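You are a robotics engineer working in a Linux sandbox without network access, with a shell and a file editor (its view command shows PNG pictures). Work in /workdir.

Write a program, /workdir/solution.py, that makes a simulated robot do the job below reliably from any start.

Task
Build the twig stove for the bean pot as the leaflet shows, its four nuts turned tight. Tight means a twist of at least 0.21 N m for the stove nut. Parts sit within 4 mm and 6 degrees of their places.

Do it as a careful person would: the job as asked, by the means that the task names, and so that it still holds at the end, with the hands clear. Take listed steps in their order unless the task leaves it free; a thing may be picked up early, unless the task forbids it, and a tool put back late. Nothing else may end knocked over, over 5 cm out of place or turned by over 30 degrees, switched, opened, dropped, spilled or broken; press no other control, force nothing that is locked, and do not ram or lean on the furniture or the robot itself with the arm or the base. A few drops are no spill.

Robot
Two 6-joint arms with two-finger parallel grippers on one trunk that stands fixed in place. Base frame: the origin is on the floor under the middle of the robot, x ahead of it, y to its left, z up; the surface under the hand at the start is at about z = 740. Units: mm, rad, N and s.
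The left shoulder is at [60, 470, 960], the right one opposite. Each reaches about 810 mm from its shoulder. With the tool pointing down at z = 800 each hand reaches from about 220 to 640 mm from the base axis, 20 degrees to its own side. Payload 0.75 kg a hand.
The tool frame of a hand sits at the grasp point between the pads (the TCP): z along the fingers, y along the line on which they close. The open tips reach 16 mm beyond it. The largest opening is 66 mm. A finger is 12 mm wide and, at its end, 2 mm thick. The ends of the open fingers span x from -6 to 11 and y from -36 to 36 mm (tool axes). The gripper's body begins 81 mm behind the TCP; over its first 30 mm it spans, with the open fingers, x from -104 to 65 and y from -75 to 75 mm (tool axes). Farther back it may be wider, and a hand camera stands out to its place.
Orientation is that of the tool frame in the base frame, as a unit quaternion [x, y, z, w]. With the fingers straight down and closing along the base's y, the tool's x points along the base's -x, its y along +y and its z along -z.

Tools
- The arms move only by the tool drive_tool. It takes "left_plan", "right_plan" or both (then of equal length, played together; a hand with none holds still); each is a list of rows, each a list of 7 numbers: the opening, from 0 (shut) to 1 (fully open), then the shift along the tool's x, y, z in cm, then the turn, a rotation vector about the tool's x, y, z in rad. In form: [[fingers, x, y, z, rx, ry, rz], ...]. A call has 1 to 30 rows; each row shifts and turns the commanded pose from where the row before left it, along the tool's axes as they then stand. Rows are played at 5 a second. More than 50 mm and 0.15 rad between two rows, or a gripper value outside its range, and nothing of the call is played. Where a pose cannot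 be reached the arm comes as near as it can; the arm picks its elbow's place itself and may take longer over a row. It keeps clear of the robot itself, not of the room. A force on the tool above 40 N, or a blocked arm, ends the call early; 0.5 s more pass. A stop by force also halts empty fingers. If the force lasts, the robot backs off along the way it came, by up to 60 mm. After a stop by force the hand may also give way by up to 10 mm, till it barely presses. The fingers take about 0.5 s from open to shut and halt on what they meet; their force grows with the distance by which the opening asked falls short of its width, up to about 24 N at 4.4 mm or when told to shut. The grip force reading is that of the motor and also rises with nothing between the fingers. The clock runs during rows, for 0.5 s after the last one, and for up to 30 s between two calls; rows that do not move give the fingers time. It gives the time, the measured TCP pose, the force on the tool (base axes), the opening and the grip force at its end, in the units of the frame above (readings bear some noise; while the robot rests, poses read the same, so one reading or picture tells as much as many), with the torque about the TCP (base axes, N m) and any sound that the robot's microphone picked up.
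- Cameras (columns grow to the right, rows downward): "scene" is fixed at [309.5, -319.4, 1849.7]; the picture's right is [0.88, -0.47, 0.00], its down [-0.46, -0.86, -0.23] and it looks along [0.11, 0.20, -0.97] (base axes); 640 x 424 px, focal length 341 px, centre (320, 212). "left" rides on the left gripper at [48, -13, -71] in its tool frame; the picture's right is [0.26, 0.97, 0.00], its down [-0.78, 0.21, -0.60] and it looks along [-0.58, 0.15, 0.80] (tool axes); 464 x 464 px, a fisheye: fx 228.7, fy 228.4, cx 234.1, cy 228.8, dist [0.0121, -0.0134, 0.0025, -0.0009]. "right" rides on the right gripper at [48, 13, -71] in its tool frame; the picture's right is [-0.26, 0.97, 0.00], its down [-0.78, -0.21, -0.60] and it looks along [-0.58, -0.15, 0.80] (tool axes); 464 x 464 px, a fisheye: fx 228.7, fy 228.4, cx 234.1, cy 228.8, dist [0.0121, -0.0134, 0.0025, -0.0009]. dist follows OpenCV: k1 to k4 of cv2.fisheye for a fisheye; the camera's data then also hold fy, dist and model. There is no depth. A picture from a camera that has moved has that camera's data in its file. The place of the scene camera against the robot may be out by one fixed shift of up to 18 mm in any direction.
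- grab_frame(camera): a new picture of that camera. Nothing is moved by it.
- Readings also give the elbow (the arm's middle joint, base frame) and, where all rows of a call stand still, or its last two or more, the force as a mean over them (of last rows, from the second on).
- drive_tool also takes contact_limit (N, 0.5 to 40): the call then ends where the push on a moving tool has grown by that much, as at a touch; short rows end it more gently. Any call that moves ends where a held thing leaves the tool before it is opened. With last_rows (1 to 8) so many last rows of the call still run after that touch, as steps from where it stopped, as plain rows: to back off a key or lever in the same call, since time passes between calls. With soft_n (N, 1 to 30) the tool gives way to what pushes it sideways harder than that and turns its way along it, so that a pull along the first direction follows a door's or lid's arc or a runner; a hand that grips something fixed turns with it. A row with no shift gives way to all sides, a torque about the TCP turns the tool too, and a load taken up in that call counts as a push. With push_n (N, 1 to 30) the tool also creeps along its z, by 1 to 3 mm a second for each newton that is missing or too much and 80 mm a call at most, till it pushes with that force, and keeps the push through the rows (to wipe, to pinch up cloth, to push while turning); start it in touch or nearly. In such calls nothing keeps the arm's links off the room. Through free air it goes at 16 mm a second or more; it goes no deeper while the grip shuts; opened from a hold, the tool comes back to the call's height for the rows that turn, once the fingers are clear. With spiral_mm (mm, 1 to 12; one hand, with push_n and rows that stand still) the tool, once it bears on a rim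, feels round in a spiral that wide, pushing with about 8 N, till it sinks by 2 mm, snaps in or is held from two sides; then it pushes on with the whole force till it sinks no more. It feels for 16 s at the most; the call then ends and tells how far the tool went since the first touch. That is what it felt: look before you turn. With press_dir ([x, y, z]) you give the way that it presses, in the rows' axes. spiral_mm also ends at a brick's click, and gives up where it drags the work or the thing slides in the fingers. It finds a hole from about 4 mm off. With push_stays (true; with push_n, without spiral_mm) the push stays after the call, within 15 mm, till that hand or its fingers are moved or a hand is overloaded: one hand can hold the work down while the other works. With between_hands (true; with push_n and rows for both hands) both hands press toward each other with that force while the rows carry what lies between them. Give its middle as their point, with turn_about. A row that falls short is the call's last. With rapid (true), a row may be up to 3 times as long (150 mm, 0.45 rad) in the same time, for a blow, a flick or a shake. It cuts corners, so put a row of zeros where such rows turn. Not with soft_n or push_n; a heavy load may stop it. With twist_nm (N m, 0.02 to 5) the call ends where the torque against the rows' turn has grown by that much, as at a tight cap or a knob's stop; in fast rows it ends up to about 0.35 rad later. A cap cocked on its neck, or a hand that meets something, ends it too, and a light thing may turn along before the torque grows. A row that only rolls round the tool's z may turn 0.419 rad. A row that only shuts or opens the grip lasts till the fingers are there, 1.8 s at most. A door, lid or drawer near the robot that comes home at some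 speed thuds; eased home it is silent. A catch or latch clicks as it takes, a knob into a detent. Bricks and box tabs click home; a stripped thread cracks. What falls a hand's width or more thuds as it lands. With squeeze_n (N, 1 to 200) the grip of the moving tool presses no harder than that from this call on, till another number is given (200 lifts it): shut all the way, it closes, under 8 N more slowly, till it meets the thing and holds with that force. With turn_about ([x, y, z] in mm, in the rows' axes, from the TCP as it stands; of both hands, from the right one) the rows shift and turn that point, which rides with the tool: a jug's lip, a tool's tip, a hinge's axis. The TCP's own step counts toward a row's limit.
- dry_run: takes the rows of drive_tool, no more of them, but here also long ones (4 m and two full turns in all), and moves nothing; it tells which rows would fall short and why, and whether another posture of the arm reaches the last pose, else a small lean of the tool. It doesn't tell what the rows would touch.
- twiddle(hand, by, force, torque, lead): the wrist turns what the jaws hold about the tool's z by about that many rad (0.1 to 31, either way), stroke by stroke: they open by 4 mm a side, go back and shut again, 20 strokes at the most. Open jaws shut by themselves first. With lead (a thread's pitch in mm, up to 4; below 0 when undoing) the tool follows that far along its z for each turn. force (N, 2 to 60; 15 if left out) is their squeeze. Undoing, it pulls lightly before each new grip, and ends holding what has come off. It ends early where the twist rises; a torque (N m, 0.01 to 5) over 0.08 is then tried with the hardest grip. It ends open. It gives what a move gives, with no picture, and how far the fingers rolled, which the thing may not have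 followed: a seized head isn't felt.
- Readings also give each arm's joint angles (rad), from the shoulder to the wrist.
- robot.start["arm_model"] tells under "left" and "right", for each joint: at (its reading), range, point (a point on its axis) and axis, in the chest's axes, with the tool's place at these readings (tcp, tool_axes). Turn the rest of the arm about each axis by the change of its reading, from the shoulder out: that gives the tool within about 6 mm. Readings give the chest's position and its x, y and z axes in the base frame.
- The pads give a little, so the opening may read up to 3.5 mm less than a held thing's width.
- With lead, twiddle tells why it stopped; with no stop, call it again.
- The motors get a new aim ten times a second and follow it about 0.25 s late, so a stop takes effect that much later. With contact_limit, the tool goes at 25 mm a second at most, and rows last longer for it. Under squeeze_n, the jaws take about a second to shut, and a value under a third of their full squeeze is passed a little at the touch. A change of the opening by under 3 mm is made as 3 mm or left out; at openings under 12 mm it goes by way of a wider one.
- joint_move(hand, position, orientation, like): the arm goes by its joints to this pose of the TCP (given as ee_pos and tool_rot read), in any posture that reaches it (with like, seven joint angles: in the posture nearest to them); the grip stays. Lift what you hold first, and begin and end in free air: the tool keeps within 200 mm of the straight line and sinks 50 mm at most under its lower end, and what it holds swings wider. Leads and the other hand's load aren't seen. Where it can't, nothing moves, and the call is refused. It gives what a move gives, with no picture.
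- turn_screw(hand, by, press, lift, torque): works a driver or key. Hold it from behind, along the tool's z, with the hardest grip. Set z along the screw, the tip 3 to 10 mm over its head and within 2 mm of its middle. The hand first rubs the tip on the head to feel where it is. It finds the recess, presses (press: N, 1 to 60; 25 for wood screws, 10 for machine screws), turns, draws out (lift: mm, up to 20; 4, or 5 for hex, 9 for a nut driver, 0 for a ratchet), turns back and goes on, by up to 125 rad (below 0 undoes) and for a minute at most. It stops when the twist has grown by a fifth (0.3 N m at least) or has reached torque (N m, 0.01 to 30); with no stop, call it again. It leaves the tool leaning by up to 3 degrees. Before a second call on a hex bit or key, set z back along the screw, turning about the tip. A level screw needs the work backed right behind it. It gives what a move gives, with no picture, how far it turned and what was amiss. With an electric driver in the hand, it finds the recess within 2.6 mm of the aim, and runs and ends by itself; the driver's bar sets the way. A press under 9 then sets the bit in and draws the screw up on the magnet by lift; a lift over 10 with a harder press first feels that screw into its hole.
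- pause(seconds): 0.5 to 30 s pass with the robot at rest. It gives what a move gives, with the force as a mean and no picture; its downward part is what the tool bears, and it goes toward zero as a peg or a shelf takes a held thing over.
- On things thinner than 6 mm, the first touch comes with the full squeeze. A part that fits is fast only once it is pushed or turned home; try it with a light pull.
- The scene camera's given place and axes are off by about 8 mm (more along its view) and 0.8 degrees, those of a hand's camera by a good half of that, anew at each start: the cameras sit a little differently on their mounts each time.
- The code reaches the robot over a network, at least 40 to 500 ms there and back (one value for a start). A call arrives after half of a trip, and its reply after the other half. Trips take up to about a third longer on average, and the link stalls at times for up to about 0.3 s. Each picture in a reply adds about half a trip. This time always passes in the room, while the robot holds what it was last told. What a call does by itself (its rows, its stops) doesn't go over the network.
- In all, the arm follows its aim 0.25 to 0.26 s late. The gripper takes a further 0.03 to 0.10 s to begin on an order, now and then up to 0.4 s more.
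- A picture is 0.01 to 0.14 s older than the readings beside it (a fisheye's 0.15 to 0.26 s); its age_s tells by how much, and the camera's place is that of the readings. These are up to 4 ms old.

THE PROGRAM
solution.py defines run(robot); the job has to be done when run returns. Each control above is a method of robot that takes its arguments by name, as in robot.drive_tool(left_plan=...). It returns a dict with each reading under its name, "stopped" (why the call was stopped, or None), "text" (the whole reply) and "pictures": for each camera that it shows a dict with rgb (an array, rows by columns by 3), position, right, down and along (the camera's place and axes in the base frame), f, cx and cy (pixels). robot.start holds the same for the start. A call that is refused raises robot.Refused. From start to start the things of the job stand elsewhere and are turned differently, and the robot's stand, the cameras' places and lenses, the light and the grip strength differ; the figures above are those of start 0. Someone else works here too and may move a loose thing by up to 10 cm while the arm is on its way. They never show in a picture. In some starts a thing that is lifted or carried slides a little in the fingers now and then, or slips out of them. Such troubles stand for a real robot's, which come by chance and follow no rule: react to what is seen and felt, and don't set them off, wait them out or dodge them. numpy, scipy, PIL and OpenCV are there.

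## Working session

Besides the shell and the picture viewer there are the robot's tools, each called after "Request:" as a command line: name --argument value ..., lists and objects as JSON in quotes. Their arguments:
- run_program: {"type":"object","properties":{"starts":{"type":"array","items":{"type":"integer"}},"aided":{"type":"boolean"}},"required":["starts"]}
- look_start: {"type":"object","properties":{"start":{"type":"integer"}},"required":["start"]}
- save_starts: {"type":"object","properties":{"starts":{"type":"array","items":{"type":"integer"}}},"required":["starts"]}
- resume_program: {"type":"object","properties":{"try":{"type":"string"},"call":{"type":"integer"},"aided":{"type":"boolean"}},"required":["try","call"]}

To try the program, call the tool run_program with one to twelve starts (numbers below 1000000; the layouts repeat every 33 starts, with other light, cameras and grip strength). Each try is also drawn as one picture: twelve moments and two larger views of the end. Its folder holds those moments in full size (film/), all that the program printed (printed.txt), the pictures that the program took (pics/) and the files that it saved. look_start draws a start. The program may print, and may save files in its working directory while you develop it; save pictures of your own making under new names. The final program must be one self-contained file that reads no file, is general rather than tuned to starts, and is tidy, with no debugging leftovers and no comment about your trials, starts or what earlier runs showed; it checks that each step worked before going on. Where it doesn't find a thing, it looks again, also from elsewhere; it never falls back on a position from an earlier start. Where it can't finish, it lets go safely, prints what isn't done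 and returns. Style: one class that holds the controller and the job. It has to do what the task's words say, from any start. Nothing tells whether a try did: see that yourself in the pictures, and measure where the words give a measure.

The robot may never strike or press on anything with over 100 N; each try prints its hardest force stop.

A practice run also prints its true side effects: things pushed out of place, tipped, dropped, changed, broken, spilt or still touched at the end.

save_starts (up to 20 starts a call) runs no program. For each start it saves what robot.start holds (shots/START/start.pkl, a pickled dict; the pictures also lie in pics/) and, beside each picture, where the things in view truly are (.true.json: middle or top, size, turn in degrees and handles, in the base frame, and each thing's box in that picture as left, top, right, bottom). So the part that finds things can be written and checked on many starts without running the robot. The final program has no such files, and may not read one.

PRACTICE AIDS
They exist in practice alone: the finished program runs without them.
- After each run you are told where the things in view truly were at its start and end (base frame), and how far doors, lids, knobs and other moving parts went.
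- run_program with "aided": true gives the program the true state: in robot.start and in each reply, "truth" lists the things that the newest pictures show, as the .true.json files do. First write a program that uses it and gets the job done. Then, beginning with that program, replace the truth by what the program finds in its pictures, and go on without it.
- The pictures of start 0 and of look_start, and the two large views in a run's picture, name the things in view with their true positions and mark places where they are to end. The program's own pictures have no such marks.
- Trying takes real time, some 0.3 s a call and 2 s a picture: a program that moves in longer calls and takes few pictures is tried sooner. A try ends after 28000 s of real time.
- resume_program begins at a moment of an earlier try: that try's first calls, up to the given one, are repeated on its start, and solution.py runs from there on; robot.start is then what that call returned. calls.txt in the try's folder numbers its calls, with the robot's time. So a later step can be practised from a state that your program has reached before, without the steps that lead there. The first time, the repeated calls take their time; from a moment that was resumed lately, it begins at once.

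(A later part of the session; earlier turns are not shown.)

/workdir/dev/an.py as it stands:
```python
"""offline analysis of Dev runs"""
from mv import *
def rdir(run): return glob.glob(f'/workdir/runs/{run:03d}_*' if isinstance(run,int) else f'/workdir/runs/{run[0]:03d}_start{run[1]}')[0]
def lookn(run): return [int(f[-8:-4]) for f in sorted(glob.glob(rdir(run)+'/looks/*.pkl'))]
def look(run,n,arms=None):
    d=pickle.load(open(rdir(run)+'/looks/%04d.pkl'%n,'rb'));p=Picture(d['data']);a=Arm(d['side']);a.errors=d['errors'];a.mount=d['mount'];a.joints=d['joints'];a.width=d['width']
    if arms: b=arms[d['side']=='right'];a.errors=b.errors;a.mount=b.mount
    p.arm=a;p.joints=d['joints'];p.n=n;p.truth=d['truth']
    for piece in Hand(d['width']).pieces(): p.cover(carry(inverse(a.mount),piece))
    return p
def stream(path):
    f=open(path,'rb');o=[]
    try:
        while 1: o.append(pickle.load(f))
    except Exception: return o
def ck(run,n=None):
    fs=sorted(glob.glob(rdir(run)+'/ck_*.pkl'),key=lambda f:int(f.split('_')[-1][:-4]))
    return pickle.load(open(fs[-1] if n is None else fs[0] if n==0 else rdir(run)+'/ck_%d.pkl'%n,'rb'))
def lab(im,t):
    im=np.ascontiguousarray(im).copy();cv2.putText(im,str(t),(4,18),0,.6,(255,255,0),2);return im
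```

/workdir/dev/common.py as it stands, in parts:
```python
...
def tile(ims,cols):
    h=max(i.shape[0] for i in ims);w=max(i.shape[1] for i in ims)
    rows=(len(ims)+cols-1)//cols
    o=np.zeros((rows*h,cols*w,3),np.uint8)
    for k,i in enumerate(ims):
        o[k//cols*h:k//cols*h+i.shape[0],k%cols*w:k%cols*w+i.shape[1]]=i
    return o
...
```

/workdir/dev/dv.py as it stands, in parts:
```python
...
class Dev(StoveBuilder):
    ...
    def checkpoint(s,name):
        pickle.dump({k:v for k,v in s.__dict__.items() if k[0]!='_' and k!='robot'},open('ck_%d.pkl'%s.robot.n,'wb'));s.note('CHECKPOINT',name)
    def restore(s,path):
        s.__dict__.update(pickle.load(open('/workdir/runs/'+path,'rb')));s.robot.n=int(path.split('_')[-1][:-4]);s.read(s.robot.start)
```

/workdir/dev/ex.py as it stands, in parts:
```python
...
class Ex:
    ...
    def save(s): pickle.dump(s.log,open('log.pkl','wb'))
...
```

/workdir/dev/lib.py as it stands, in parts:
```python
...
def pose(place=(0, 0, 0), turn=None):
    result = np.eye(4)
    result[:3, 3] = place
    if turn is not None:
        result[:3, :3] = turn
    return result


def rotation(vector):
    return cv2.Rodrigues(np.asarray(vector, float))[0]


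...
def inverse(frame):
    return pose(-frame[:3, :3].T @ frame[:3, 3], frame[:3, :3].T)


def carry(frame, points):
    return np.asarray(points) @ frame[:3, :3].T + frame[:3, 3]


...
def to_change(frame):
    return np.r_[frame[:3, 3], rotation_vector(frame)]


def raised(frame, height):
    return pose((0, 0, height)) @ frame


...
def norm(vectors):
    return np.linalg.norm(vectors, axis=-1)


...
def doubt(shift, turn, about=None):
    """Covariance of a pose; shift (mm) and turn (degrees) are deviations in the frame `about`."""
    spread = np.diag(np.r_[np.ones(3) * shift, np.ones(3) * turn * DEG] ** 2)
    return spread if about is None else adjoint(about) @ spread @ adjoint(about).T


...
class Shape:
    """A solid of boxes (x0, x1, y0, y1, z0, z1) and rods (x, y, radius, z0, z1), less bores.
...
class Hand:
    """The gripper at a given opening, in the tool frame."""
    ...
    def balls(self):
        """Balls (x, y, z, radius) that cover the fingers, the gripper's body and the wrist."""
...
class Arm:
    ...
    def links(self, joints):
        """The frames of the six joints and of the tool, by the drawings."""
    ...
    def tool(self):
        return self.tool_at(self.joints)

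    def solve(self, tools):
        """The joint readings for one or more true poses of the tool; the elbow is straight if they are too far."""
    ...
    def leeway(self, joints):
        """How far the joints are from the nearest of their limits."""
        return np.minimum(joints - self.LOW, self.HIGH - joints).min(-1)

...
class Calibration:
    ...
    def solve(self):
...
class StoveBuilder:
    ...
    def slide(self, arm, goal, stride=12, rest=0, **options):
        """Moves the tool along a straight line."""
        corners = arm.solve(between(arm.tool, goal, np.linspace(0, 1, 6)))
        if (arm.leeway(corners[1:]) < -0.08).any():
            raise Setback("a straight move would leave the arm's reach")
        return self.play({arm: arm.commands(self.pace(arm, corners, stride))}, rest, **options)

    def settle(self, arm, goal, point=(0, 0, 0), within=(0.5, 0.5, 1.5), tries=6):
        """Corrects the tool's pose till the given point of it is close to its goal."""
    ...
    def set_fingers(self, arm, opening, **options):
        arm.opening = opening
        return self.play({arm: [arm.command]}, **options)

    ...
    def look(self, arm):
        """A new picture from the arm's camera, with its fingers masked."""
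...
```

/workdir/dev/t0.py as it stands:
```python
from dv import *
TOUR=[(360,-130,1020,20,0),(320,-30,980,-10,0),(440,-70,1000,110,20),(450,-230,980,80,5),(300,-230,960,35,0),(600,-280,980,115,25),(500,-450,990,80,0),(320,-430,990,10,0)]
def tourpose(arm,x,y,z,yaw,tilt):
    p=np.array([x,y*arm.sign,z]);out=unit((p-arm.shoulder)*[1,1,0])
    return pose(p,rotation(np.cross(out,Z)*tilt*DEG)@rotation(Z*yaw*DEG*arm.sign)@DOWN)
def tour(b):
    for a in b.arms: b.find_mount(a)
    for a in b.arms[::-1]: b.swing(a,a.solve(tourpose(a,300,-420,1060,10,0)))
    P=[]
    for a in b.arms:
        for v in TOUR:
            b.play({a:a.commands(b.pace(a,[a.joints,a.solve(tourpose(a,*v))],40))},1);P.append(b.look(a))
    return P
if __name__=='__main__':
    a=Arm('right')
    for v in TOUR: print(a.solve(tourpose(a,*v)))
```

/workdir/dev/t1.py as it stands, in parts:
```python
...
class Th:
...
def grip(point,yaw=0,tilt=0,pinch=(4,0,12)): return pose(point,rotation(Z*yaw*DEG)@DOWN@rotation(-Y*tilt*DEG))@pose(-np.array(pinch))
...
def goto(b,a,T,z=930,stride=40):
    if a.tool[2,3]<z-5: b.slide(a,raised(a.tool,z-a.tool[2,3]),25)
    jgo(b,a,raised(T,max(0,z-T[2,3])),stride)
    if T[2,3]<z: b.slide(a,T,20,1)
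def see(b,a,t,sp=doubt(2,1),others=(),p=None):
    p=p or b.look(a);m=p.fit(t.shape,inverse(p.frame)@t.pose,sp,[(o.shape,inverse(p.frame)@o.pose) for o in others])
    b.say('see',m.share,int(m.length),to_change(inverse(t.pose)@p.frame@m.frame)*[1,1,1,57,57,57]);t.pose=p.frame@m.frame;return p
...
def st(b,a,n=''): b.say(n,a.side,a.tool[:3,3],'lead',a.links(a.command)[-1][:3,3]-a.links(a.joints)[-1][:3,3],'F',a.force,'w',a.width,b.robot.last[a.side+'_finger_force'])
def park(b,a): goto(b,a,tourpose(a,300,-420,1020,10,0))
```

View /workdir/view/a.png

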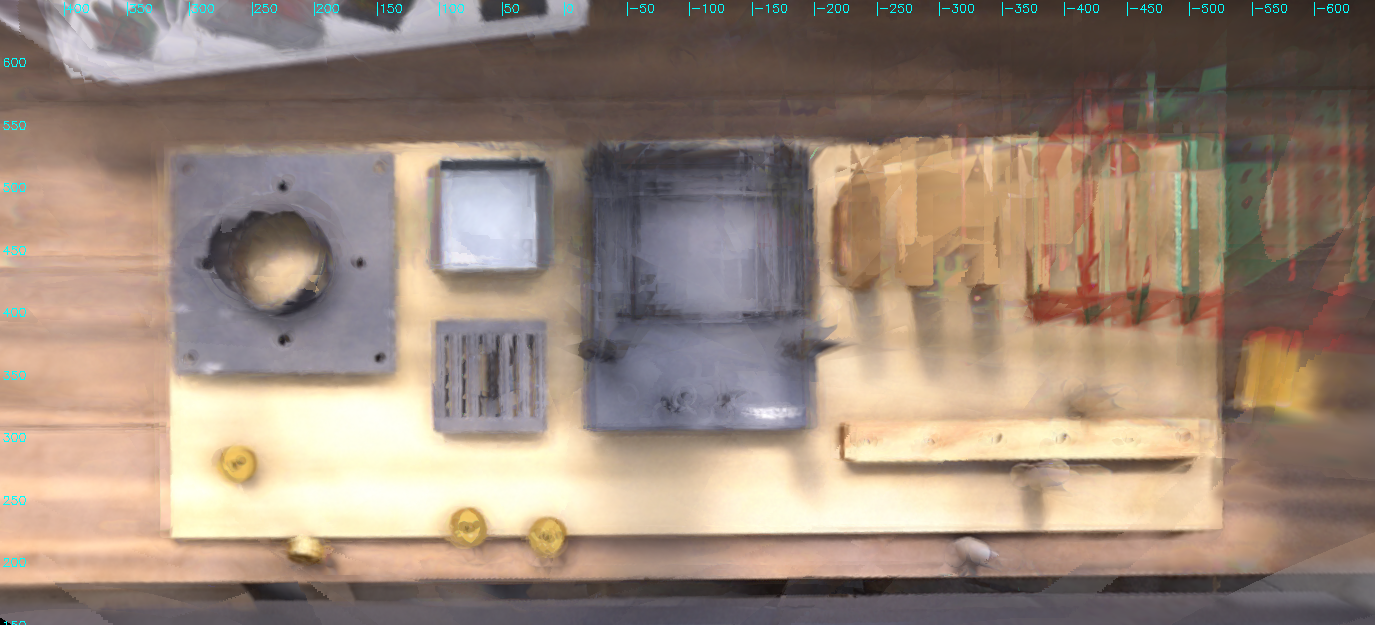

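```bash
cd /workdir; cat > solution.py <<'E'
import sys
sys.path.insert(0,'/workdir/dev')
from t1 import *
def run(robot):
    b=Dev(robot);b.restore('011_start6/ck_30.pkl');L,R=b.arms
    def grate():
        g=lambda:b.G.pose@grip((0,0,20),0)
        L.opening=26;goto(b,L,raised(g(),25));see(b,L,b.G);b.slide(L,raised(g(),3));b.settle(L,g(),within=(1,1,1));b.set_fingers(L,0);st(b,L,'grate');g0=L.tool
        h=inverse(L.tool)@b.G.pose;b.slide(L,raised(g0,40),8,1);st(b,L);b.G.pose=L.tool@h;see(b,L,b.G,doubt(2,3))
        goto(b,L,pose((300,20,1040),DOWN));goto(b,R,pose((300,-90,960),rotation(Z*70*DEG)@DOWN@rotation(-Y*80*DEG)));b.look(R)
        goto(b,L,pose((300,20,1040),rotation(-Z*1.2)@DOWN));b.look(R);park(b,R)
        goto(b,L,raised(g0,20));b.slide(L,raised(g0,-2),4);b.set_fingers(L,26)
    def top():
        g=lambda:b.T.pose@grip((0,40.5,10),0)
        L.opening=26;goto(b,L,raised(g(),25));see(b,L,b.T);b.slide(L,raised(g(),3));b.settle(L,g(),within=(1,1,1));b.set_fingers(L,0);st(b,L,'top');g0=L.tool
        h=inverse(L.tool)@b.T.pose
        for z in(15,40,40):
            b.slide(L,raised(g0,z),5,8);st(b,L);b.T.pose=L.tool@h;see(b,L,b.T,doubt(2,5,inverse(h)));h=inverse(L.tool)@b.T.pose
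        b.slide(L,raised(g0,-2),4);b.set_fingers(L,26);b.slide(L,raised(g0,40),15,1);b.look(L);park(b,L)
    def wall():
        W=Th(WALL,b.K.pose@pose((75,-393,0)))
        g=lambda:W.pose@grip((0,0,82),0)
        R.opening=26;goto(b,R,raised(g(),35));see(b,R,W,doubt(2,2));b.slide(R,raised(g(),3));b.settle(R,g(),within=(1,1,1));b.set_fingers(R,0);st(b,R,'wall');g0=R.tool
        h=inverse(R.tool)@W.pose
        for z in(10,14):
            b.slide(R,raised(g0,z),10,2);st(b,R);W.pose=R.tool@h;see(b,R,W,doubt(1.5,3,inverse(h)));h=inverse(R.tool)@W.pose
        b.slide(R,raised(g0,0),5,1);b.set_fingers(R,26)
    def nut():
        N=Th(Shape(rods=[(0,0,13.5,0,15)],step=1),pose((221,12,752)))
        R.opening=44;goto(b,R,grip((221,12,800),70));see(b,R,N,doubt((5,5,1),(1,1,.1)))
        g=lambda:grip(N.pose[:3,3]+[0,0,7],70,pinch=(0,0,12))
        b.slide(R,raised(g(),18),12,1);see(b,R,N,doubt((2,2,.5),(1,1,.1)));b.slide(R,raised(g(),3));b.settle(R,g(),within=(1,1,1));b.look(R);b.set_fingers(R,0);st(b,R,'nut')
        h=inverse(R.tool)@N.pose;b.slide(R,raised(R.tool,30),10,1);N.pose=R.tool@h;see(b,R,N,doubt(2,3));h=inverse(R.tool)@N.pose;b.say(h)
        g=lambda z:grip(carry(b.B.pose,(-75,-75,139+z)),45,pinch=h[:3,3])
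        goto(b,R,g(30),950);see(b,R,b.B);b.slide(R,g(5));b.settle(R,g(3));b.look(R);b.h=h;b.N=N;b.checkpoint('over stud')
    for f in(grate,top,wall,nut):
        try: f()
        except Setback as e:
            b.say('FAIL',f.__name__,e)
            for a in b.arms: b.look(a);b.set_fingers(a,30);park(b,a)
E
```

```text
(no output)
```

Request:
resume_program --try "011_start6" --call 30 --aided true

```text
start 6: the program ran to its end; ended at 181 s after 65 calls; force stops 0; side effects: none; picture: runs/012_start6/film.png
truly, at the start (base frame, mm): stove base middle [419.0, -108.0, 821.0], turned -90.0 degrees; ash pan middle [477.0, 57.0, 763.0], turned -90.0 degrees; fire grate middle [352.0, 57.0, 766.0], turned -90.0 degrees; fire brick middle [462.0, -238.0, 795.0], turned 0.0 degrees; fire brick middle [462.0, -286.0, 795.0], turned 0.0 degrees; fire brick middle [462.0, -334.0, 795.0], turned 0.0 degrees; stove wall middle [457.0, -501.0, 801.0], turned 0.0 degrees; stove wall middle [457.0, -461.0, 801.0], turned 0.0 degrees; stove wall middle [457.0, -421.0, 801.0], turned 0.0 degrees; stove front middle [457.0, -381.0, 801.0], turned 0.0 degrees; stove top middle [442.0, 220.0, 771.0], turned -90.0 degrees; pot rest middle [554.0, -431.0, 762.0], turned -107.0 degrees; pot rest middle [328.0, -413.0, 774.0], turned 90.0 degrees; pot rest middle [267.0, -376.0, 774.0], turned 169.0 degrees; pot rest middle [209.0, -325.0, 762.0], turned -47.0 degrees; twig bar middle [347.0, -548.0, 758.0], turned -9.0 degrees
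truly, at the end (base frame, mm): stove base middle [419.0, -108.0, 821.0], turned -90.0 degrees; ash pan middle [477.0, 57.0, 763.0], turned -90.0 degrees; fire grate middle [353.0, 57.0, 766.0], turned -90.0 degrees; fire brick middle [462.0, -238.0, 795.0], turned 0.0 degrees; fire brick middle [462.0, -286.0, 795.0], turned 0.0 degrees; fire brick middle [462.0, -334.0, 795.0], turned 0.0 degrees; stove wall middle [459.0, -500.0, 801.0], turned 0.0 degrees; stove wall middle [457.0, -461.0, 801.0], turned 0.0 degrees; stove wall middle [457.0, -421.0, 801.0], turned 0.0 degrees; stove front middle [457.0, -381.0, 801.0], turned 0.0 degrees; stove top middle [444.0, 219.0, 771.0], turned -90.0 degrees; pot rest middle [554.0, -431.0, 762.0], turned -107.0 degrees; pot rest middle [328.0, -413.0, 774.0], turned 90.0 degrees; pot rest middle [267.0, -376.0, 774.0], turned 169.0 degrees; pot rest middle [209.0, -325.0, 762.0], turned -47.0 degrees; twig bar middle [347.0, -548.0, 758.0], turned -9.0 degrees
[33] see 0.7 2808 [-4.26 -1.02 -1.16 -0.34  0.58  0.47]
[36] grate left [352.03  56.09 781.39] lead [ 1.33 -2.42  5.09] F [ 1.4 -1.3  5.4] w 7.6 22.7
[37]  left [350.13  57.87 815.63] lead [ 6.47 -8.74 28.09] F [ 1.3 -2.  -9.7] w 7.6 22.5
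[38] see 0.83 2659 [-0.29 -0.11 -0.24  0.22 -0.54 -0.02]
[53] see 0.75 2005 [-1.02 -0.77 -2.3  -0.04  0.44 -0.11]
[57] top left [442.09 262.12 781.14] lead [ 4.66 -2.29 13.85] F [ 5.7 -3.6 -0.3] w 3.3 22.6
[58]  left [438.92 263.89 789.23] lead [11.41 -5.96 23.79] F [  3.1  -2.6 -13.1] w 3.6 23.2
[59] see 0.76 1745 [-0.13  1.31 -3.08  3.82 -0.28  0.23]
[60]  left [441.51 263.1  820.36] lead [10.54 -6.2  24.95] F [  3.1  -1.6 -12.3] w 4.3 22.8
[61] see 0.73 1731 [ 0.04  0.6  -2.08  2.82 -0.04  0.06]
[62]  left [442.44 262.5  821.87] lead [ 9.46 -7.83 24.32] F [  0.7  -0.7 -11.9] w 4.3 22.8
[63] see 0.74 1732 [-0.01 -0.   -0.05  0.02  0.06  0.01]
[72] see 0.64 845 [ 0.35 -0.3   1.8  -2.78 -0.06 -0.01]
[75] wall right [ 464.39 -493.57  848.04] lead [1.23 0.32 2.14] F [ 3.3 -0.4  5.3] w 2.6 23.1
[76]  right [ 461.56 -493.53  854.17] lead [ 9.23  0.99 18.07] F [ 1.4 -0.8 -8.1] w 2.6 23.2
[77] see 0.79 598 [-0.03 -0.28 -0.8  -0.13  0.23  0.  ]
[78]  right [ 463.8  -492.7   862.42] lead [ 9.52  0.13 17.92] F [ 2.9 -1.  -7.5] w 2.6 22.6
[79] see 0.79 600 [ 0.41  0.39 -1.    0.26 -0.56  0.3 ]
[85] see 0.61 220 [ 4.56  0.58  1.42  1.82 -3.83 -0.  ]
[87] see 0.66 261 [ 0.05  0.09  0.06  0.98 -0.62  0.  ]
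[88] FAIL nut a pose was out of reach
```

```bash
cd /workdir/dev; grep TEXT ../runs/012_start6/log.txt | cut -c1-400; cat > q3.py <<'E'
import sys
from an import *
r=int(sys.argv[1]);ns=[int(a) for a in sys.argv[2:]] or lookn(r)
print(lookn(r))
save('a.png',tile([lab(look(r,n).rgb,n) for n in ns],4 if len(ns)>6 else 3))
E
python3 q3.py 12 38 43 45 61 66 72 77 85 87 89
```

```text
[30 60] TEXT taken
[88 170] TEXT right hand out of reach, approached as far as the arm can: row 2 (row 2: the arm would meet the robot's body; short by 4.0 mm and 0.0 rad)
[33, 38, 42, 44, 53, 59, 61, 63, 67, 72, 77, 79, 85, 87, 89, 92]Traceback (most recent call last):
  File "/workdir/dev/q3.py", line 5, in <module>
    save('a.png',tile([lab(look(r,n).rgb,n) for n in ns],4 if len(ns)>6 else 3))
                           ~~~~^^^^^
  File "/workdir/dev/an.py", line 6, in look
    d=pickle.load(open(rdir(run)+'/looks/%04d.pkl'%n,'rb'));p=Picture(d['data']);a=Arm(d['side']);a.errors=d['errors'];a.mount=d['mount'];a.joints=d['joints'];a.width=d['width']
                  ~~~~^^^^^^^^^^^^^^^^^^^^^^^^^^^^^^^^^^^^
FileNotFoundError: [Errno 2] No such file or directory: '/workdir/runs/012_start6/looks/0043.pkl'
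```

```bash
cd /workdir/dev; python3 q3.py 12 38 42 44 59 63 67 72 77 85 87 89 92
```

```text
[33, 38, 42, 44, 53, 59, 61, 63, 67, 72, 77, 79, 85, 87, 89, 92]
```

View /workdir/view/a.png

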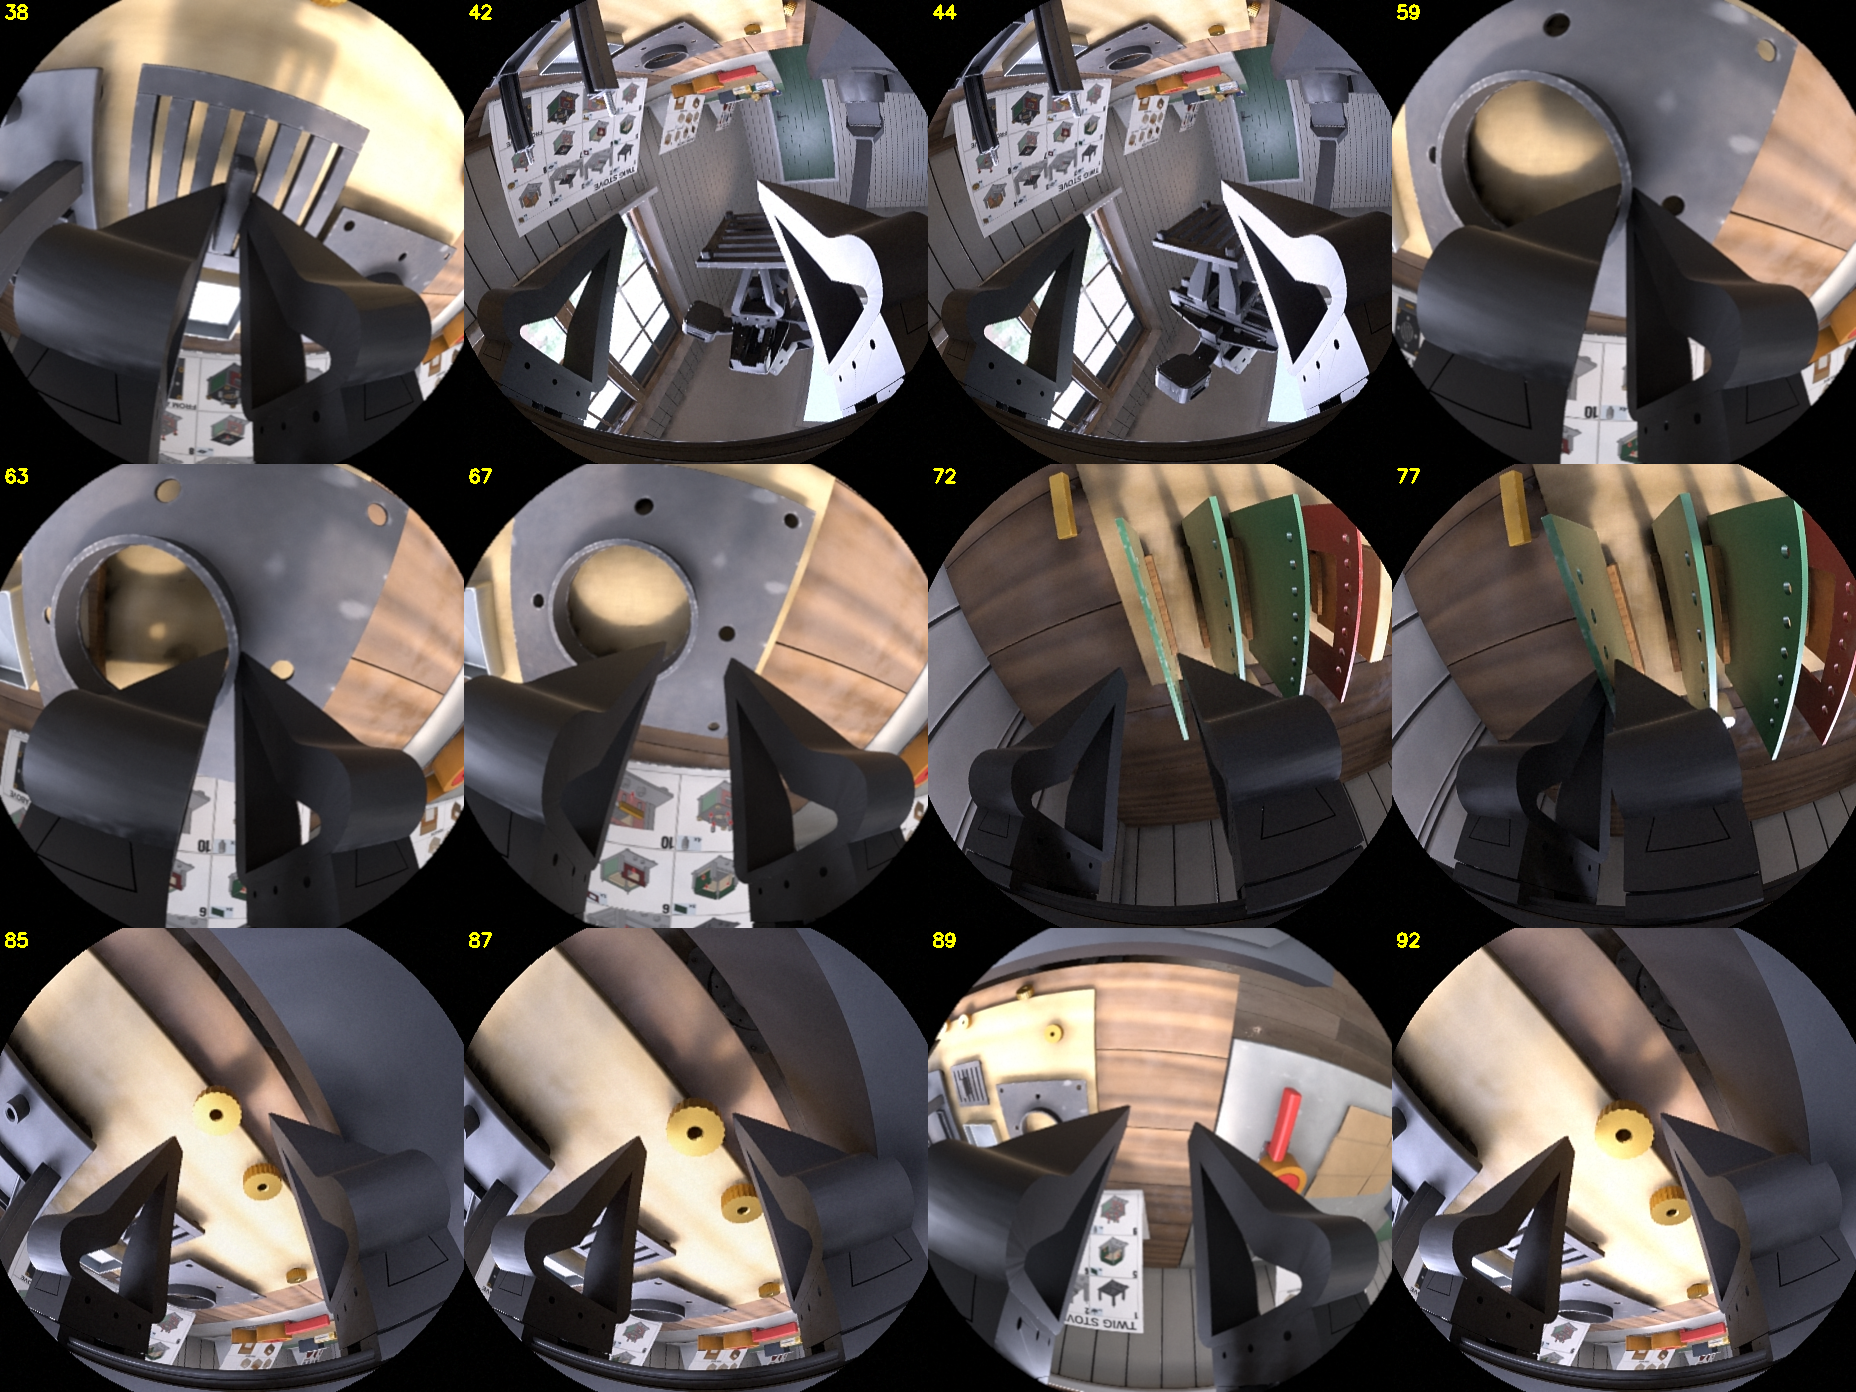

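```bash
cd /workdir/dev; cat > q4.py <<'E'
from an import *
a=look(12,42).rgb[190:290,210:330];b=look(12,44).rgb[190:290,210:330];c=look(12,87).rgb[150:250,170:290];d=look(12,87).rgb[230:330,220:340]
g=lambda i:(255*(i/255.)**.5).astype(np.uint8)
save('a.png',tile([up(g(a),6),up(g(b),6),up(c,6),up(d,6)],2))
E
python3 q4.py
cd /workdir; cat > solution.py <<'E'
import sys,re
sys.path.insert(0,'/workdir/dev')
from t1 import *
def run(robot):
    b=Dev(robot);b.restore('011_start6/ck_30.pkl');L,R=b.arms
    rng=np.random.default_rng(0);out=[]
    for i in range(260):
        a=b.arms[i%2]
        while 1:
            T=pose((rng.uniform(170,270),rng.uniform(-560,60)*a.sign,745),rotation(np.r_[rng.normal(size=2)*.2,0])@rotation(Z*rng.uniform(-3.1,3.1))@DOWN)
            a.errors=a.errors*0
            if a.leeway(a.solve(T))>.02 and a.leeway(a.solve(raised(T,130)))>.02: break
        qs=np.linspace(a.command,a.solve(raised(T,170)),6)
        tools=[a.links(q)[-1] for q in qs]+[raised(T,z) for z in np.arange(92,-1,-4)]
        rows=[[.5,*(to_change(inverse(p)@q)/[10,10,10,1,1,1]).tolist()] for p,q in zip(tools,tools[1:])]
        try: r=robot.dry_run(**{a.side+'_plan':rows});out.append((a.side,tools,r['text']))
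        except robot.Refused as e: out.append((a.side,tools,'REF '+str(e)))
    pickle.dump(out,open('dry.pkl','wb'))
    for o in out[:4]: print(o[2][:500])
E
```

```text
(no output)
```

View /workdir/view/a.png

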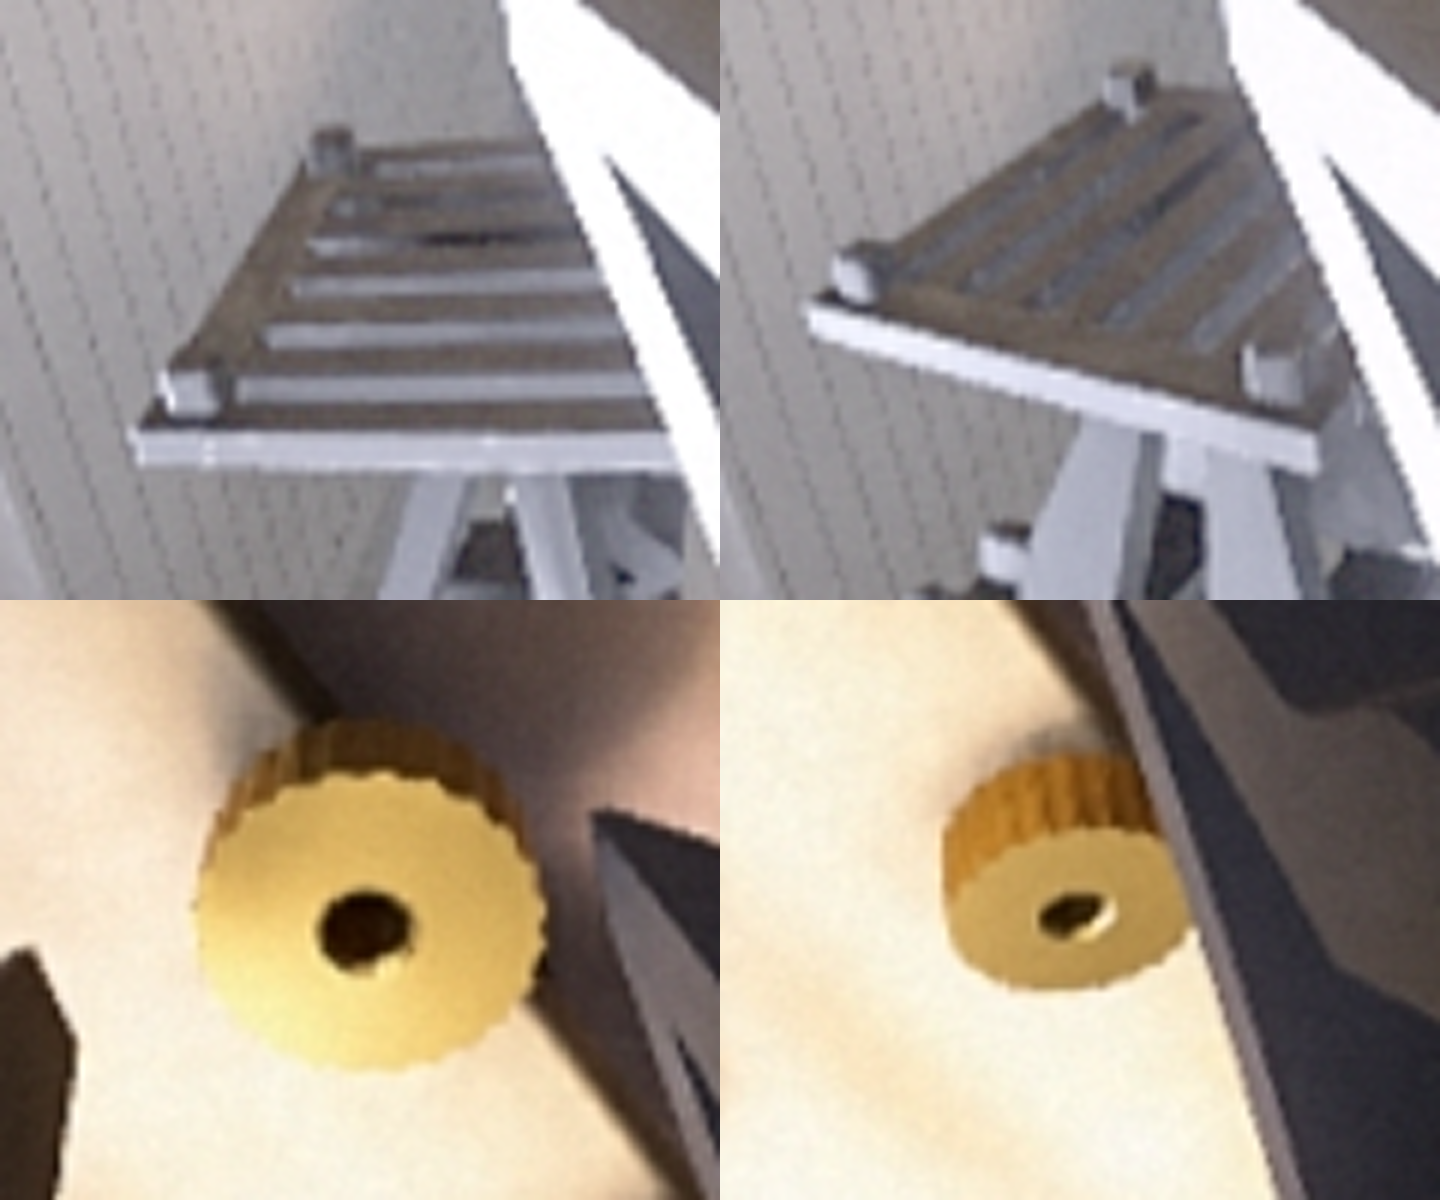

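Request:
resume_program --try "011_start6" --call 30 --aided true

```text
start 6: the program ran to its end; ended at 103 s after 260 calls; force stops 0; side effects: none; picture: runs/013_start6/film.png
truly, at the start (base frame, mm): stove base middle [419.0, -108.0, 821.0], turned -90.0 degrees; ash pan middle [477.0, 57.0, 763.0], turned -90.0 degrees; fire grate middle [352.0, 57.0, 766.0], turned -90.0 degrees; fire brick middle [462.0, -238.0, 795.0], turned 0.0 degrees; fire brick middle [462.0, -286.0, 795.0], turned 0.0 degrees; fire brick middle [462.0, -334.0, 795.0], turned 0.0 degrees; stove wall middle [457.0, -501.0, 801.0], turned 0.0 degrees; stove wall middle [457.0, -461.0, 801.0], turned 0.0 degrees; stove wall middle [457.0, -421.0, 801.0], turned 0.0 degrees; stove front middle [457.0, -381.0, 801.0], turned 0.0 degrees; stove top middle [442.0, 220.0, 771.0], turned -90.0 degrees; pot rest middle [554.0, -431.0, 762.0], turned -107.0 degrees; pot rest middle [328.0, -413.0, 774.0], turned 90.0 degrees; pot rest middle [267.0, -376.0, 774.0], turned 169.0 degrees; pot rest middle [209.0, -325.0, 762.0], turned -47.0 degrees; twig bar middle [347.0, -548.0, 758.0], turned -9.0 degrees
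truly, at the end (base frame, mm): stove base middle [419.0, -108.0, 821.0], turned -90.0 degrees; ash pan middle [477.0, 57.0, 763.0], turned -90.0 degrees; fire grate middle [352.0, 57.0, 766.0], turned -90.0 degrees; fire brick middle [462.0, -238.0, 795.0], turned 0.0 degrees; fire brick middle [462.0, -286.0, 795.0], turned 0.0 degrees; fire brick middle [462.0, -334.0, 795.0], turned 0.0 degrees; stove wall middle [457.0, -501.0, 801.0], turned 0.0 degrees; stove wall middle [457.0, -461.0, 801.0], turned 0.0 degrees; stove wall middle [457.0, -421.0, 801.0], turned 0.0 degrees; stove front middle [457.0, -381.0, 801.0], turned 0.0 degrees; stove top middle [442.0, 220.0, 771.0], turned -90.0 degrees; pot rest middle [554.0, -431.0, 762.0], turned -107.0 degrees; pot rest middle [328.0, -413.0, 774.0], turned 90.0 degrees; pot rest middle [267.0, -376.0, 774.0], turned 169.0 degrees; pot rest middle [209.0, -325.0, 762.0], turned -47.0 degrees; twig bar middle [347.0, -548.0, 758.0], turned -9.0 degrees
left hand would fall short: row 15, 16, 17, 18, 19, 20, 21, 22, 23, 24, 25, 26, 27, 28, 29 (row 15: the arm would meet the robot's body; short by 6.0 mm and 0.0 rad; no clear posture reaches the last pose from here; it does with the tool turned by [-0.087, 0.244, 0.035] rad about the base axes)
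right hand would fall short: row 20, 21, 22, 23, 24, 25, 26, 27, 28, 29 (row 20: the arm would meet the robot's body; short by 3.0 mm and 0.0 rad; no clear posture reaches the last pose from here; it does with the tool turned by [-0.157, 0.192, -0.105] rad about the base axes)
left hand would fall short: row 6, 7, 8, 9, 10, 11, 12, 13, 14, 15, 16, 17, 18, 19, 20, 21, 22, 23, 24, 25, 26, 27, 28, 29 (row 6: the arm would meet the robot's body; short by 12.0 mm and 0.0 rad; no clear posture reaches the last pose from here)
right hand would fall short: row 6, 7, 8, 9, 10, 11, 12, 13, 14, 15, 16, 17, 18, 19, 20, 21, 22, 23, 24, 25, 26, 27, 28, 29 (row 6: the arm would meet the robot's body; short by 20.0 mm and 0.0 rad; no clear posture reaches the last pose from here)
```

```bash
cd /workdir/dev; cat > q5.py <<'E'
from an import *
import re
D=pickle.load(open('/workdir/runs/013_start6/dry.pkl','rb'))
ok=[];bad=[];edge=[]
for side,tools,t in D:
    m=re.search(r'\(row (\d+): ([^;]*)',t)
    if not m: ok.append(tools[-1]);continue
    k=int(m[1])
    if 'body' not in m[2]: print(t[-200:]);continue
    bad.append(tools[k])
    if k>6: ok.append(tools[k-1]);edge.append(raised(tools[k],2))
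print(len(ok),len(bad),len(edge))
B=Hand(33).balls()
def clear(T,x0,z0):
    p=carry(T,B[:,:3]);d=np.c_[p[:,0]-x0,p[:,2]-z0];d=norm(np.maximum(d,0))+np.minimum(d.max(1),0)-B[:,3];return d.min(),d.argmin()
res=[]
for x0 in range(110,200,5):
    for z0 in range(790,890,5):
        e=[clear(T,x0,z0)[0] for T in edge];res.append((np.std(e),x0,z0,np.mean(e)))
res.sort();print(np.array(res[:6]))
_,x0,z0,m=res[0]
print(np.sort([clear(T,x0,z0)[0] for T in ok])[:20],np.sort([clear(T,x0,z0)[0] for T in bad])[-20:])
for T in sorted(edge,key=lambda T:np.arctan2(T[0,1],T[0,0])): d,i=clear(T,x0,z0);print(-T[0,:3],round(d,1),B[i],T[:3,3].round())
E
python3 q5.py
```

```text
155 190 85
[[  5.77 195.   825.    -2.25]
 [  6.04 195.   820.     0.24]
 [  6.07 195.   830.    -4.73]
 [  6.22 190.   820.     3.57]
 [  6.42 190.   825.     0.93]
 [  6.5  190.   815.     6.05]]
[-17.09 -15.3  -15.02 -14.17 -13.9  -12.89 -12.72 -12.61 -12.34 -11.99 -11.96 -11.36 -10.96 -10.9  -10.71 -10.59 -10.42 -10.    -9.58  -9.16] [ 1.81  2.11  2.36  2.39  2.56  2.7   2.7   2.97  3.08  3.16  3.22  4.14  4.31  4.37  5.05  5.19  5.36 10.27 13.05 70.64]
[ 0.97  0.   -0.24] -4.4 [ 12.68 -32.25 -38.5    9.75] [216. -76. 803.]
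[ 0.99  0.01 -0.12] -0.3 [ 52. -14. -78.  17.] [233. -15. 775.]
[ 0.97  0.03 -0.25] -5.0 [ 16.   32.5 -54.   16. ] [236. -89. 779.]
[ 1.    0.05 -0.01] -7.0 [ 16.   32.5 -54.   16. ] [222. -34. 763.]
[0.98 0.07 0.19] -12.3 [ 16.   32.5 -54.   16. ] [ 206. -355.  755.]
[0.99 0.11 0.02] -9.2 [ 52.  14. -78.  17.] [238. -38. 755.]
[0.96 0.15 0.25] -14.0 [ 52. -14. -78.  17.] [ 218. -479.  747.]
[0.96 0.19 0.19] -8.0 [ 16.   32.5 -54.   16. ] [214. 472. 755.]
[ 0.97  0.22 -0.02] 11.1 [ 11.62  28.41 -24.33   7.48] [229. 495. 803.]
[ 0.97  0.22 -0.08] -5.4 [ 52.  14. -78.  17.] [239. -37. 763.]
[0.96 0.24 0.16] -9.6 [ 11.62  28.41 -24.33   7.48] [207. 184. 787.]
[ 0.9   0.24 -0.37] -0.6 [ 10.8   25.46 -13.43   5.73] [221.  54. 827.]
[0.95 0.29 0.09] -14.0 [ 52.  14. -78.  17.] [ 232. -193.  747.]
[0.94 0.31 0.13] -11.4 [ 16.   32.5 -54.   16. ] [ 218. -199.  755.]
[ 0.78  0.29 -0.55] 4.1 [ 12.68  32.25 -38.5    9.75] [238.  23. 819.]
[ 0.91  0.35 -0.23] -10.9 [ 16.   32.5 -54.   16. ] [238.  64. 775.]
[ 0.89  0.37 -0.25] -0.2 [ 10.8   25.46 -13.43   5.73] [ 223. -235.  827.]
[ 0.91  0.41 -0.03] -6.3 [ 9.21 19.71  7.82  2.31] [207. -12. 831.]
[ 0.85  0.53 -0.05] -4.4 [ 9.21 19.71  7.82  2.31] [209.  55. 831.]
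[ 0.71  0.7  -0.07] 0.2 [ 16.   32.5 -54.   16. ] [240. 288. 787.]
[0.62 0.78 0.08] -0.5 [ 11.62  28.41 -24.33   7.48] [228. 297. 803.]
[0.48 0.86 0.16] -3.3 [ 16.   32.5 -54.   16. ] [235. 309. 747.]
[0.46 0.88 0.15] -0.9 [ 8.89 18.53 12.18  1.61] [218. 543. 831.]
[0.16 0.98 0.12] 4.3 [ 16.   32.5 -54.   16. ] [ 243. -119.  751.]
[ 0.16  0.99 -0.04] 6.0 [ 16.   32.5 -54.   16. ] [ 252. -558.  783.]
[ 0.15  0.98 -0.14] 4.1 [-5.57 23.01 -4.71  4.32] [ 224. -285.  831.]
[0.12 0.99 0.11] -2.9 [ 16.   32.5 -54.   16. ] [236. 151. 759.]
[0.02 0.99 0.16] 1.8 [ 16.   32.5 -54.   16. ] [237. 294. 751.]
[-0.27  0.95 -0.13] 5.6 [-10.57  28.23 -24.33   7.48] [241. -71. 807.]
[-0.35  0.93  0.13] 2.4 [-14.   32.5 -58.   16. ] [ 241. -207.  759.]
[-0.36  0.93  0.02] 2.0 [-10.57  28.23 -24.33   7.48] [234. 393. 803.]
[-0.4   0.89  0.23] 0.3 [-10.57  28.23 -24.33   7.48] [226. 484. 795.]
[-0.55  0.81  0.18] -0.8 [-5.57 23.01 -4.71  4.32] [ 219. -267.  815.]
[-0.59  0.76 -0.29] 4.2 [-10.57  28.23 -24.33   7.48] [237.  34. 819.]
[-0.69  0.71 -0.11] 2.1 [-5.57 23.01 -4.71  4.32] [ 222. -207.  823.]
[-0.69  0.63 -0.36] 2.2 [-10.57  28.23 -24.33   7.48] [236. -32. 815.]
[-0.75  0.66 -0.08] 3.4 [ -7.79  25.33 -13.43   5.73] [227. -50. 819.]
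[-0.76  0.6   0.25] -4.3 [ -7.79  25.33 -13.43   5.73] [ 214. -308.  811.]
[-0.84  0.55 -0.02] 2.1 [-14.18  32.   -38.5    9.75] [235. 435. 807.]
[-0.84  0.54 -0.11] 2.4 [-10.57  28.23 -24.33   7.48] [225. 285. 815.]
[-0.84  0.54 -0.07] -0.1 [ -7.79  25.33 -13.43   5.73] [218. -56. 823.]
[-0.85  0.49  0.19] -4.8 [-1.27 18.52 12.18  1.61] [204.  49. 827.]
[-0.87  0.49  0.05] -3.4 [ -7.79  25.33 -13.43   5.73] [216.  84. 803.]
[-0.92  0.39  0.  ] -4.0 [ -7.79  25.33 -13.43   5.73] [213. -37. 819.]
[-0.92  0.39  0.03] -2.6 [ -84.   -8. -106.   24.] [ 253. -291.  747.]
[-0.91  0.35 -0.21] -2.2 [-3.77 21.12  2.38  3.19] [206. -22. 831.]
[-0.91  0.3  -0.28] -6.5 [-16.  62. -96.  18.] [259. 131. 771.]
[-0.89  0.18 -0.41] 0.8 [ -7.79  25.33 -13.43   5.73] [218. 114. 823.]
[-0.95  0.2   0.23] -11.9 [-5.57 23.01 -4.71  4.32] [196. 552. 807.]
[-0.98  0.13 -0.14] -5.8 [-14.   32.5 -58.   16. ] [231. 181. 755.]
[-0.99 -0.15 -0.01] -8.8 [ -3.77 -21.12   2.38   3.19] [196. -30. 819.]
[-0.97 -0.22 -0.07] -2.0 [ -84.   -8. -106.   24.] [264.  38. 747.]
[-0.94 -0.25  0.24] -10.4 [ -3.77 -21.12   2.38   3.19] [197. 209. 819.]
[-0.96 -0.29 -0.06] -1.0 [ -84.    8. -106.   24.] [238.  49. 751.]
[-0.95 -0.29 -0.1 ] -5.2 [-16. -62. -96.  18.] [ 248. -262.  747.]
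[-0.87 -0.47 -0.13] 1.2 [ -84.    8. -106.   24.] [267. 146. 771.]
[-0.88 -0.48 -0.  ] -2.1 [ -84.    8. -106.   24.] [261. -85. 747.]
[-0.84 -0.5   0.22] -0.5 [ -0.3 -17.5  16.    1. ] [200. 270. 831.]
[-0.83 -0.53 -0.2 ] -9.3 [-16. -62. -96.  18.] [261. -50. 755.]
[-0.84 -0.54 -0.01] -0.8 [ -84.    8. -106.   24.] [259. 333. 755.]
[-0.77 -0.59 -0.24] 0.8 [-14.18 -32.   -38.5    9.75] [240.   2. 803.]
[-0.77 -0.61  0.19] -3.4 [ -5.57 -23.01  -4.71   4.32] [213. 478. 819.]
[-0.77 -0.62  0.12] 13.8 [-10.57 -28.23 -24.33   7.48] [ 237. -436.  803.]
[-0.72 -0.68 -0.18] 2.7 [-10.57 -28.23 -24.33   7.48] [234. -71. 815.]
[-0.7  -0.71  0.02] -3.2 [-14.18 -32.   -38.5    9.75] [233.  -5. 787.]
[-0.66 -0.7  -0.27] 5.1 [ -84.    8. -106.   24.] [252. 266. 807.]
[-0.55 -0.82 -0.12] 1.6 [-16. -62. -96.  18.] [260. -61. 763.]
[-0.31 -0.88 -0.35] 5.3 [-14.18 -32.   -38.5    9.75] [ 253. -222.  811.]
[-0.16 -0.98  0.15] -0.1 [-14.18 -32.   -38.5    9.75] [232. -20. 787.]
[-0.05 -0.98  0.19] 2.6 [-14.  -32.5 -58.   16. ] [235.  73. 751.]
[ 0.11 -0.97  0.2 ] -1.1 [  9.21 -19.71   7.82   2.31] [218. 416. 827.]
[ 0.15 -0.9   0.41] 1.6 [  8.6 -17.5  16.    1. ] [ 205. -553.  835.]
[ 0.22 -0.96  0.17] -0.0 [ 16.  -32.5 -54.   16. ] [234. -28. 775.]
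[ 0.23 -0.95 -0.23] 5.2 [ 10.15 -23.11  -4.71   4.32] [ 229. -106.  831.]
[ 0.49 -0.86 -0.15] 4.5 [ 11.62 -28.41 -24.33   7.48] [ 237. -121.  815.]
[ 0.7  -0.65 -0.28] 3.9 [ 10.8  -25.46 -13.43   5.73] [230.  70. 827.]
[ 0.76 -0.63  0.15] -1.2 [ 12.68 -32.25 -38.5    9.75] [227. 360. 791.]
[ 0.86 -0.51  0.05] -4.6 [ 12.68 -32.25 -38.5    9.75] [225. -58. 779.]
[ 0.86 -0.5  -0.13] -7.7 [ 52. -14. -78.  17.] [246. 252. 763.]
[ 0.86 -0.5  -0.06] -3.5 [ 11.62 -28.41 -24.33   7.48] [225. -64. 791.]
[ 0.87 -0.49  0.09] -10.8 [ 52.  14. -78.  17.] [228. 297. 751.]
[ 0.96 -0.28 -0.07] -8.7 [  9.62 -21.19   2.38   3.19] [ 203. -136.  819.]
[ 0.96 -0.26 -0.13] -10.1 [ 11.62 -28.41 -24.33   7.48] [ 213. -175.  795.]
[ 0.94 -0.25 -0.23] -12.4 [ 52. -14. -78.  17.] [259. 230. 767.]
[ 0.97 -0.22  0.11] -14.7 [ 52.  14. -78.  17.] [228. 496. 755.]
```

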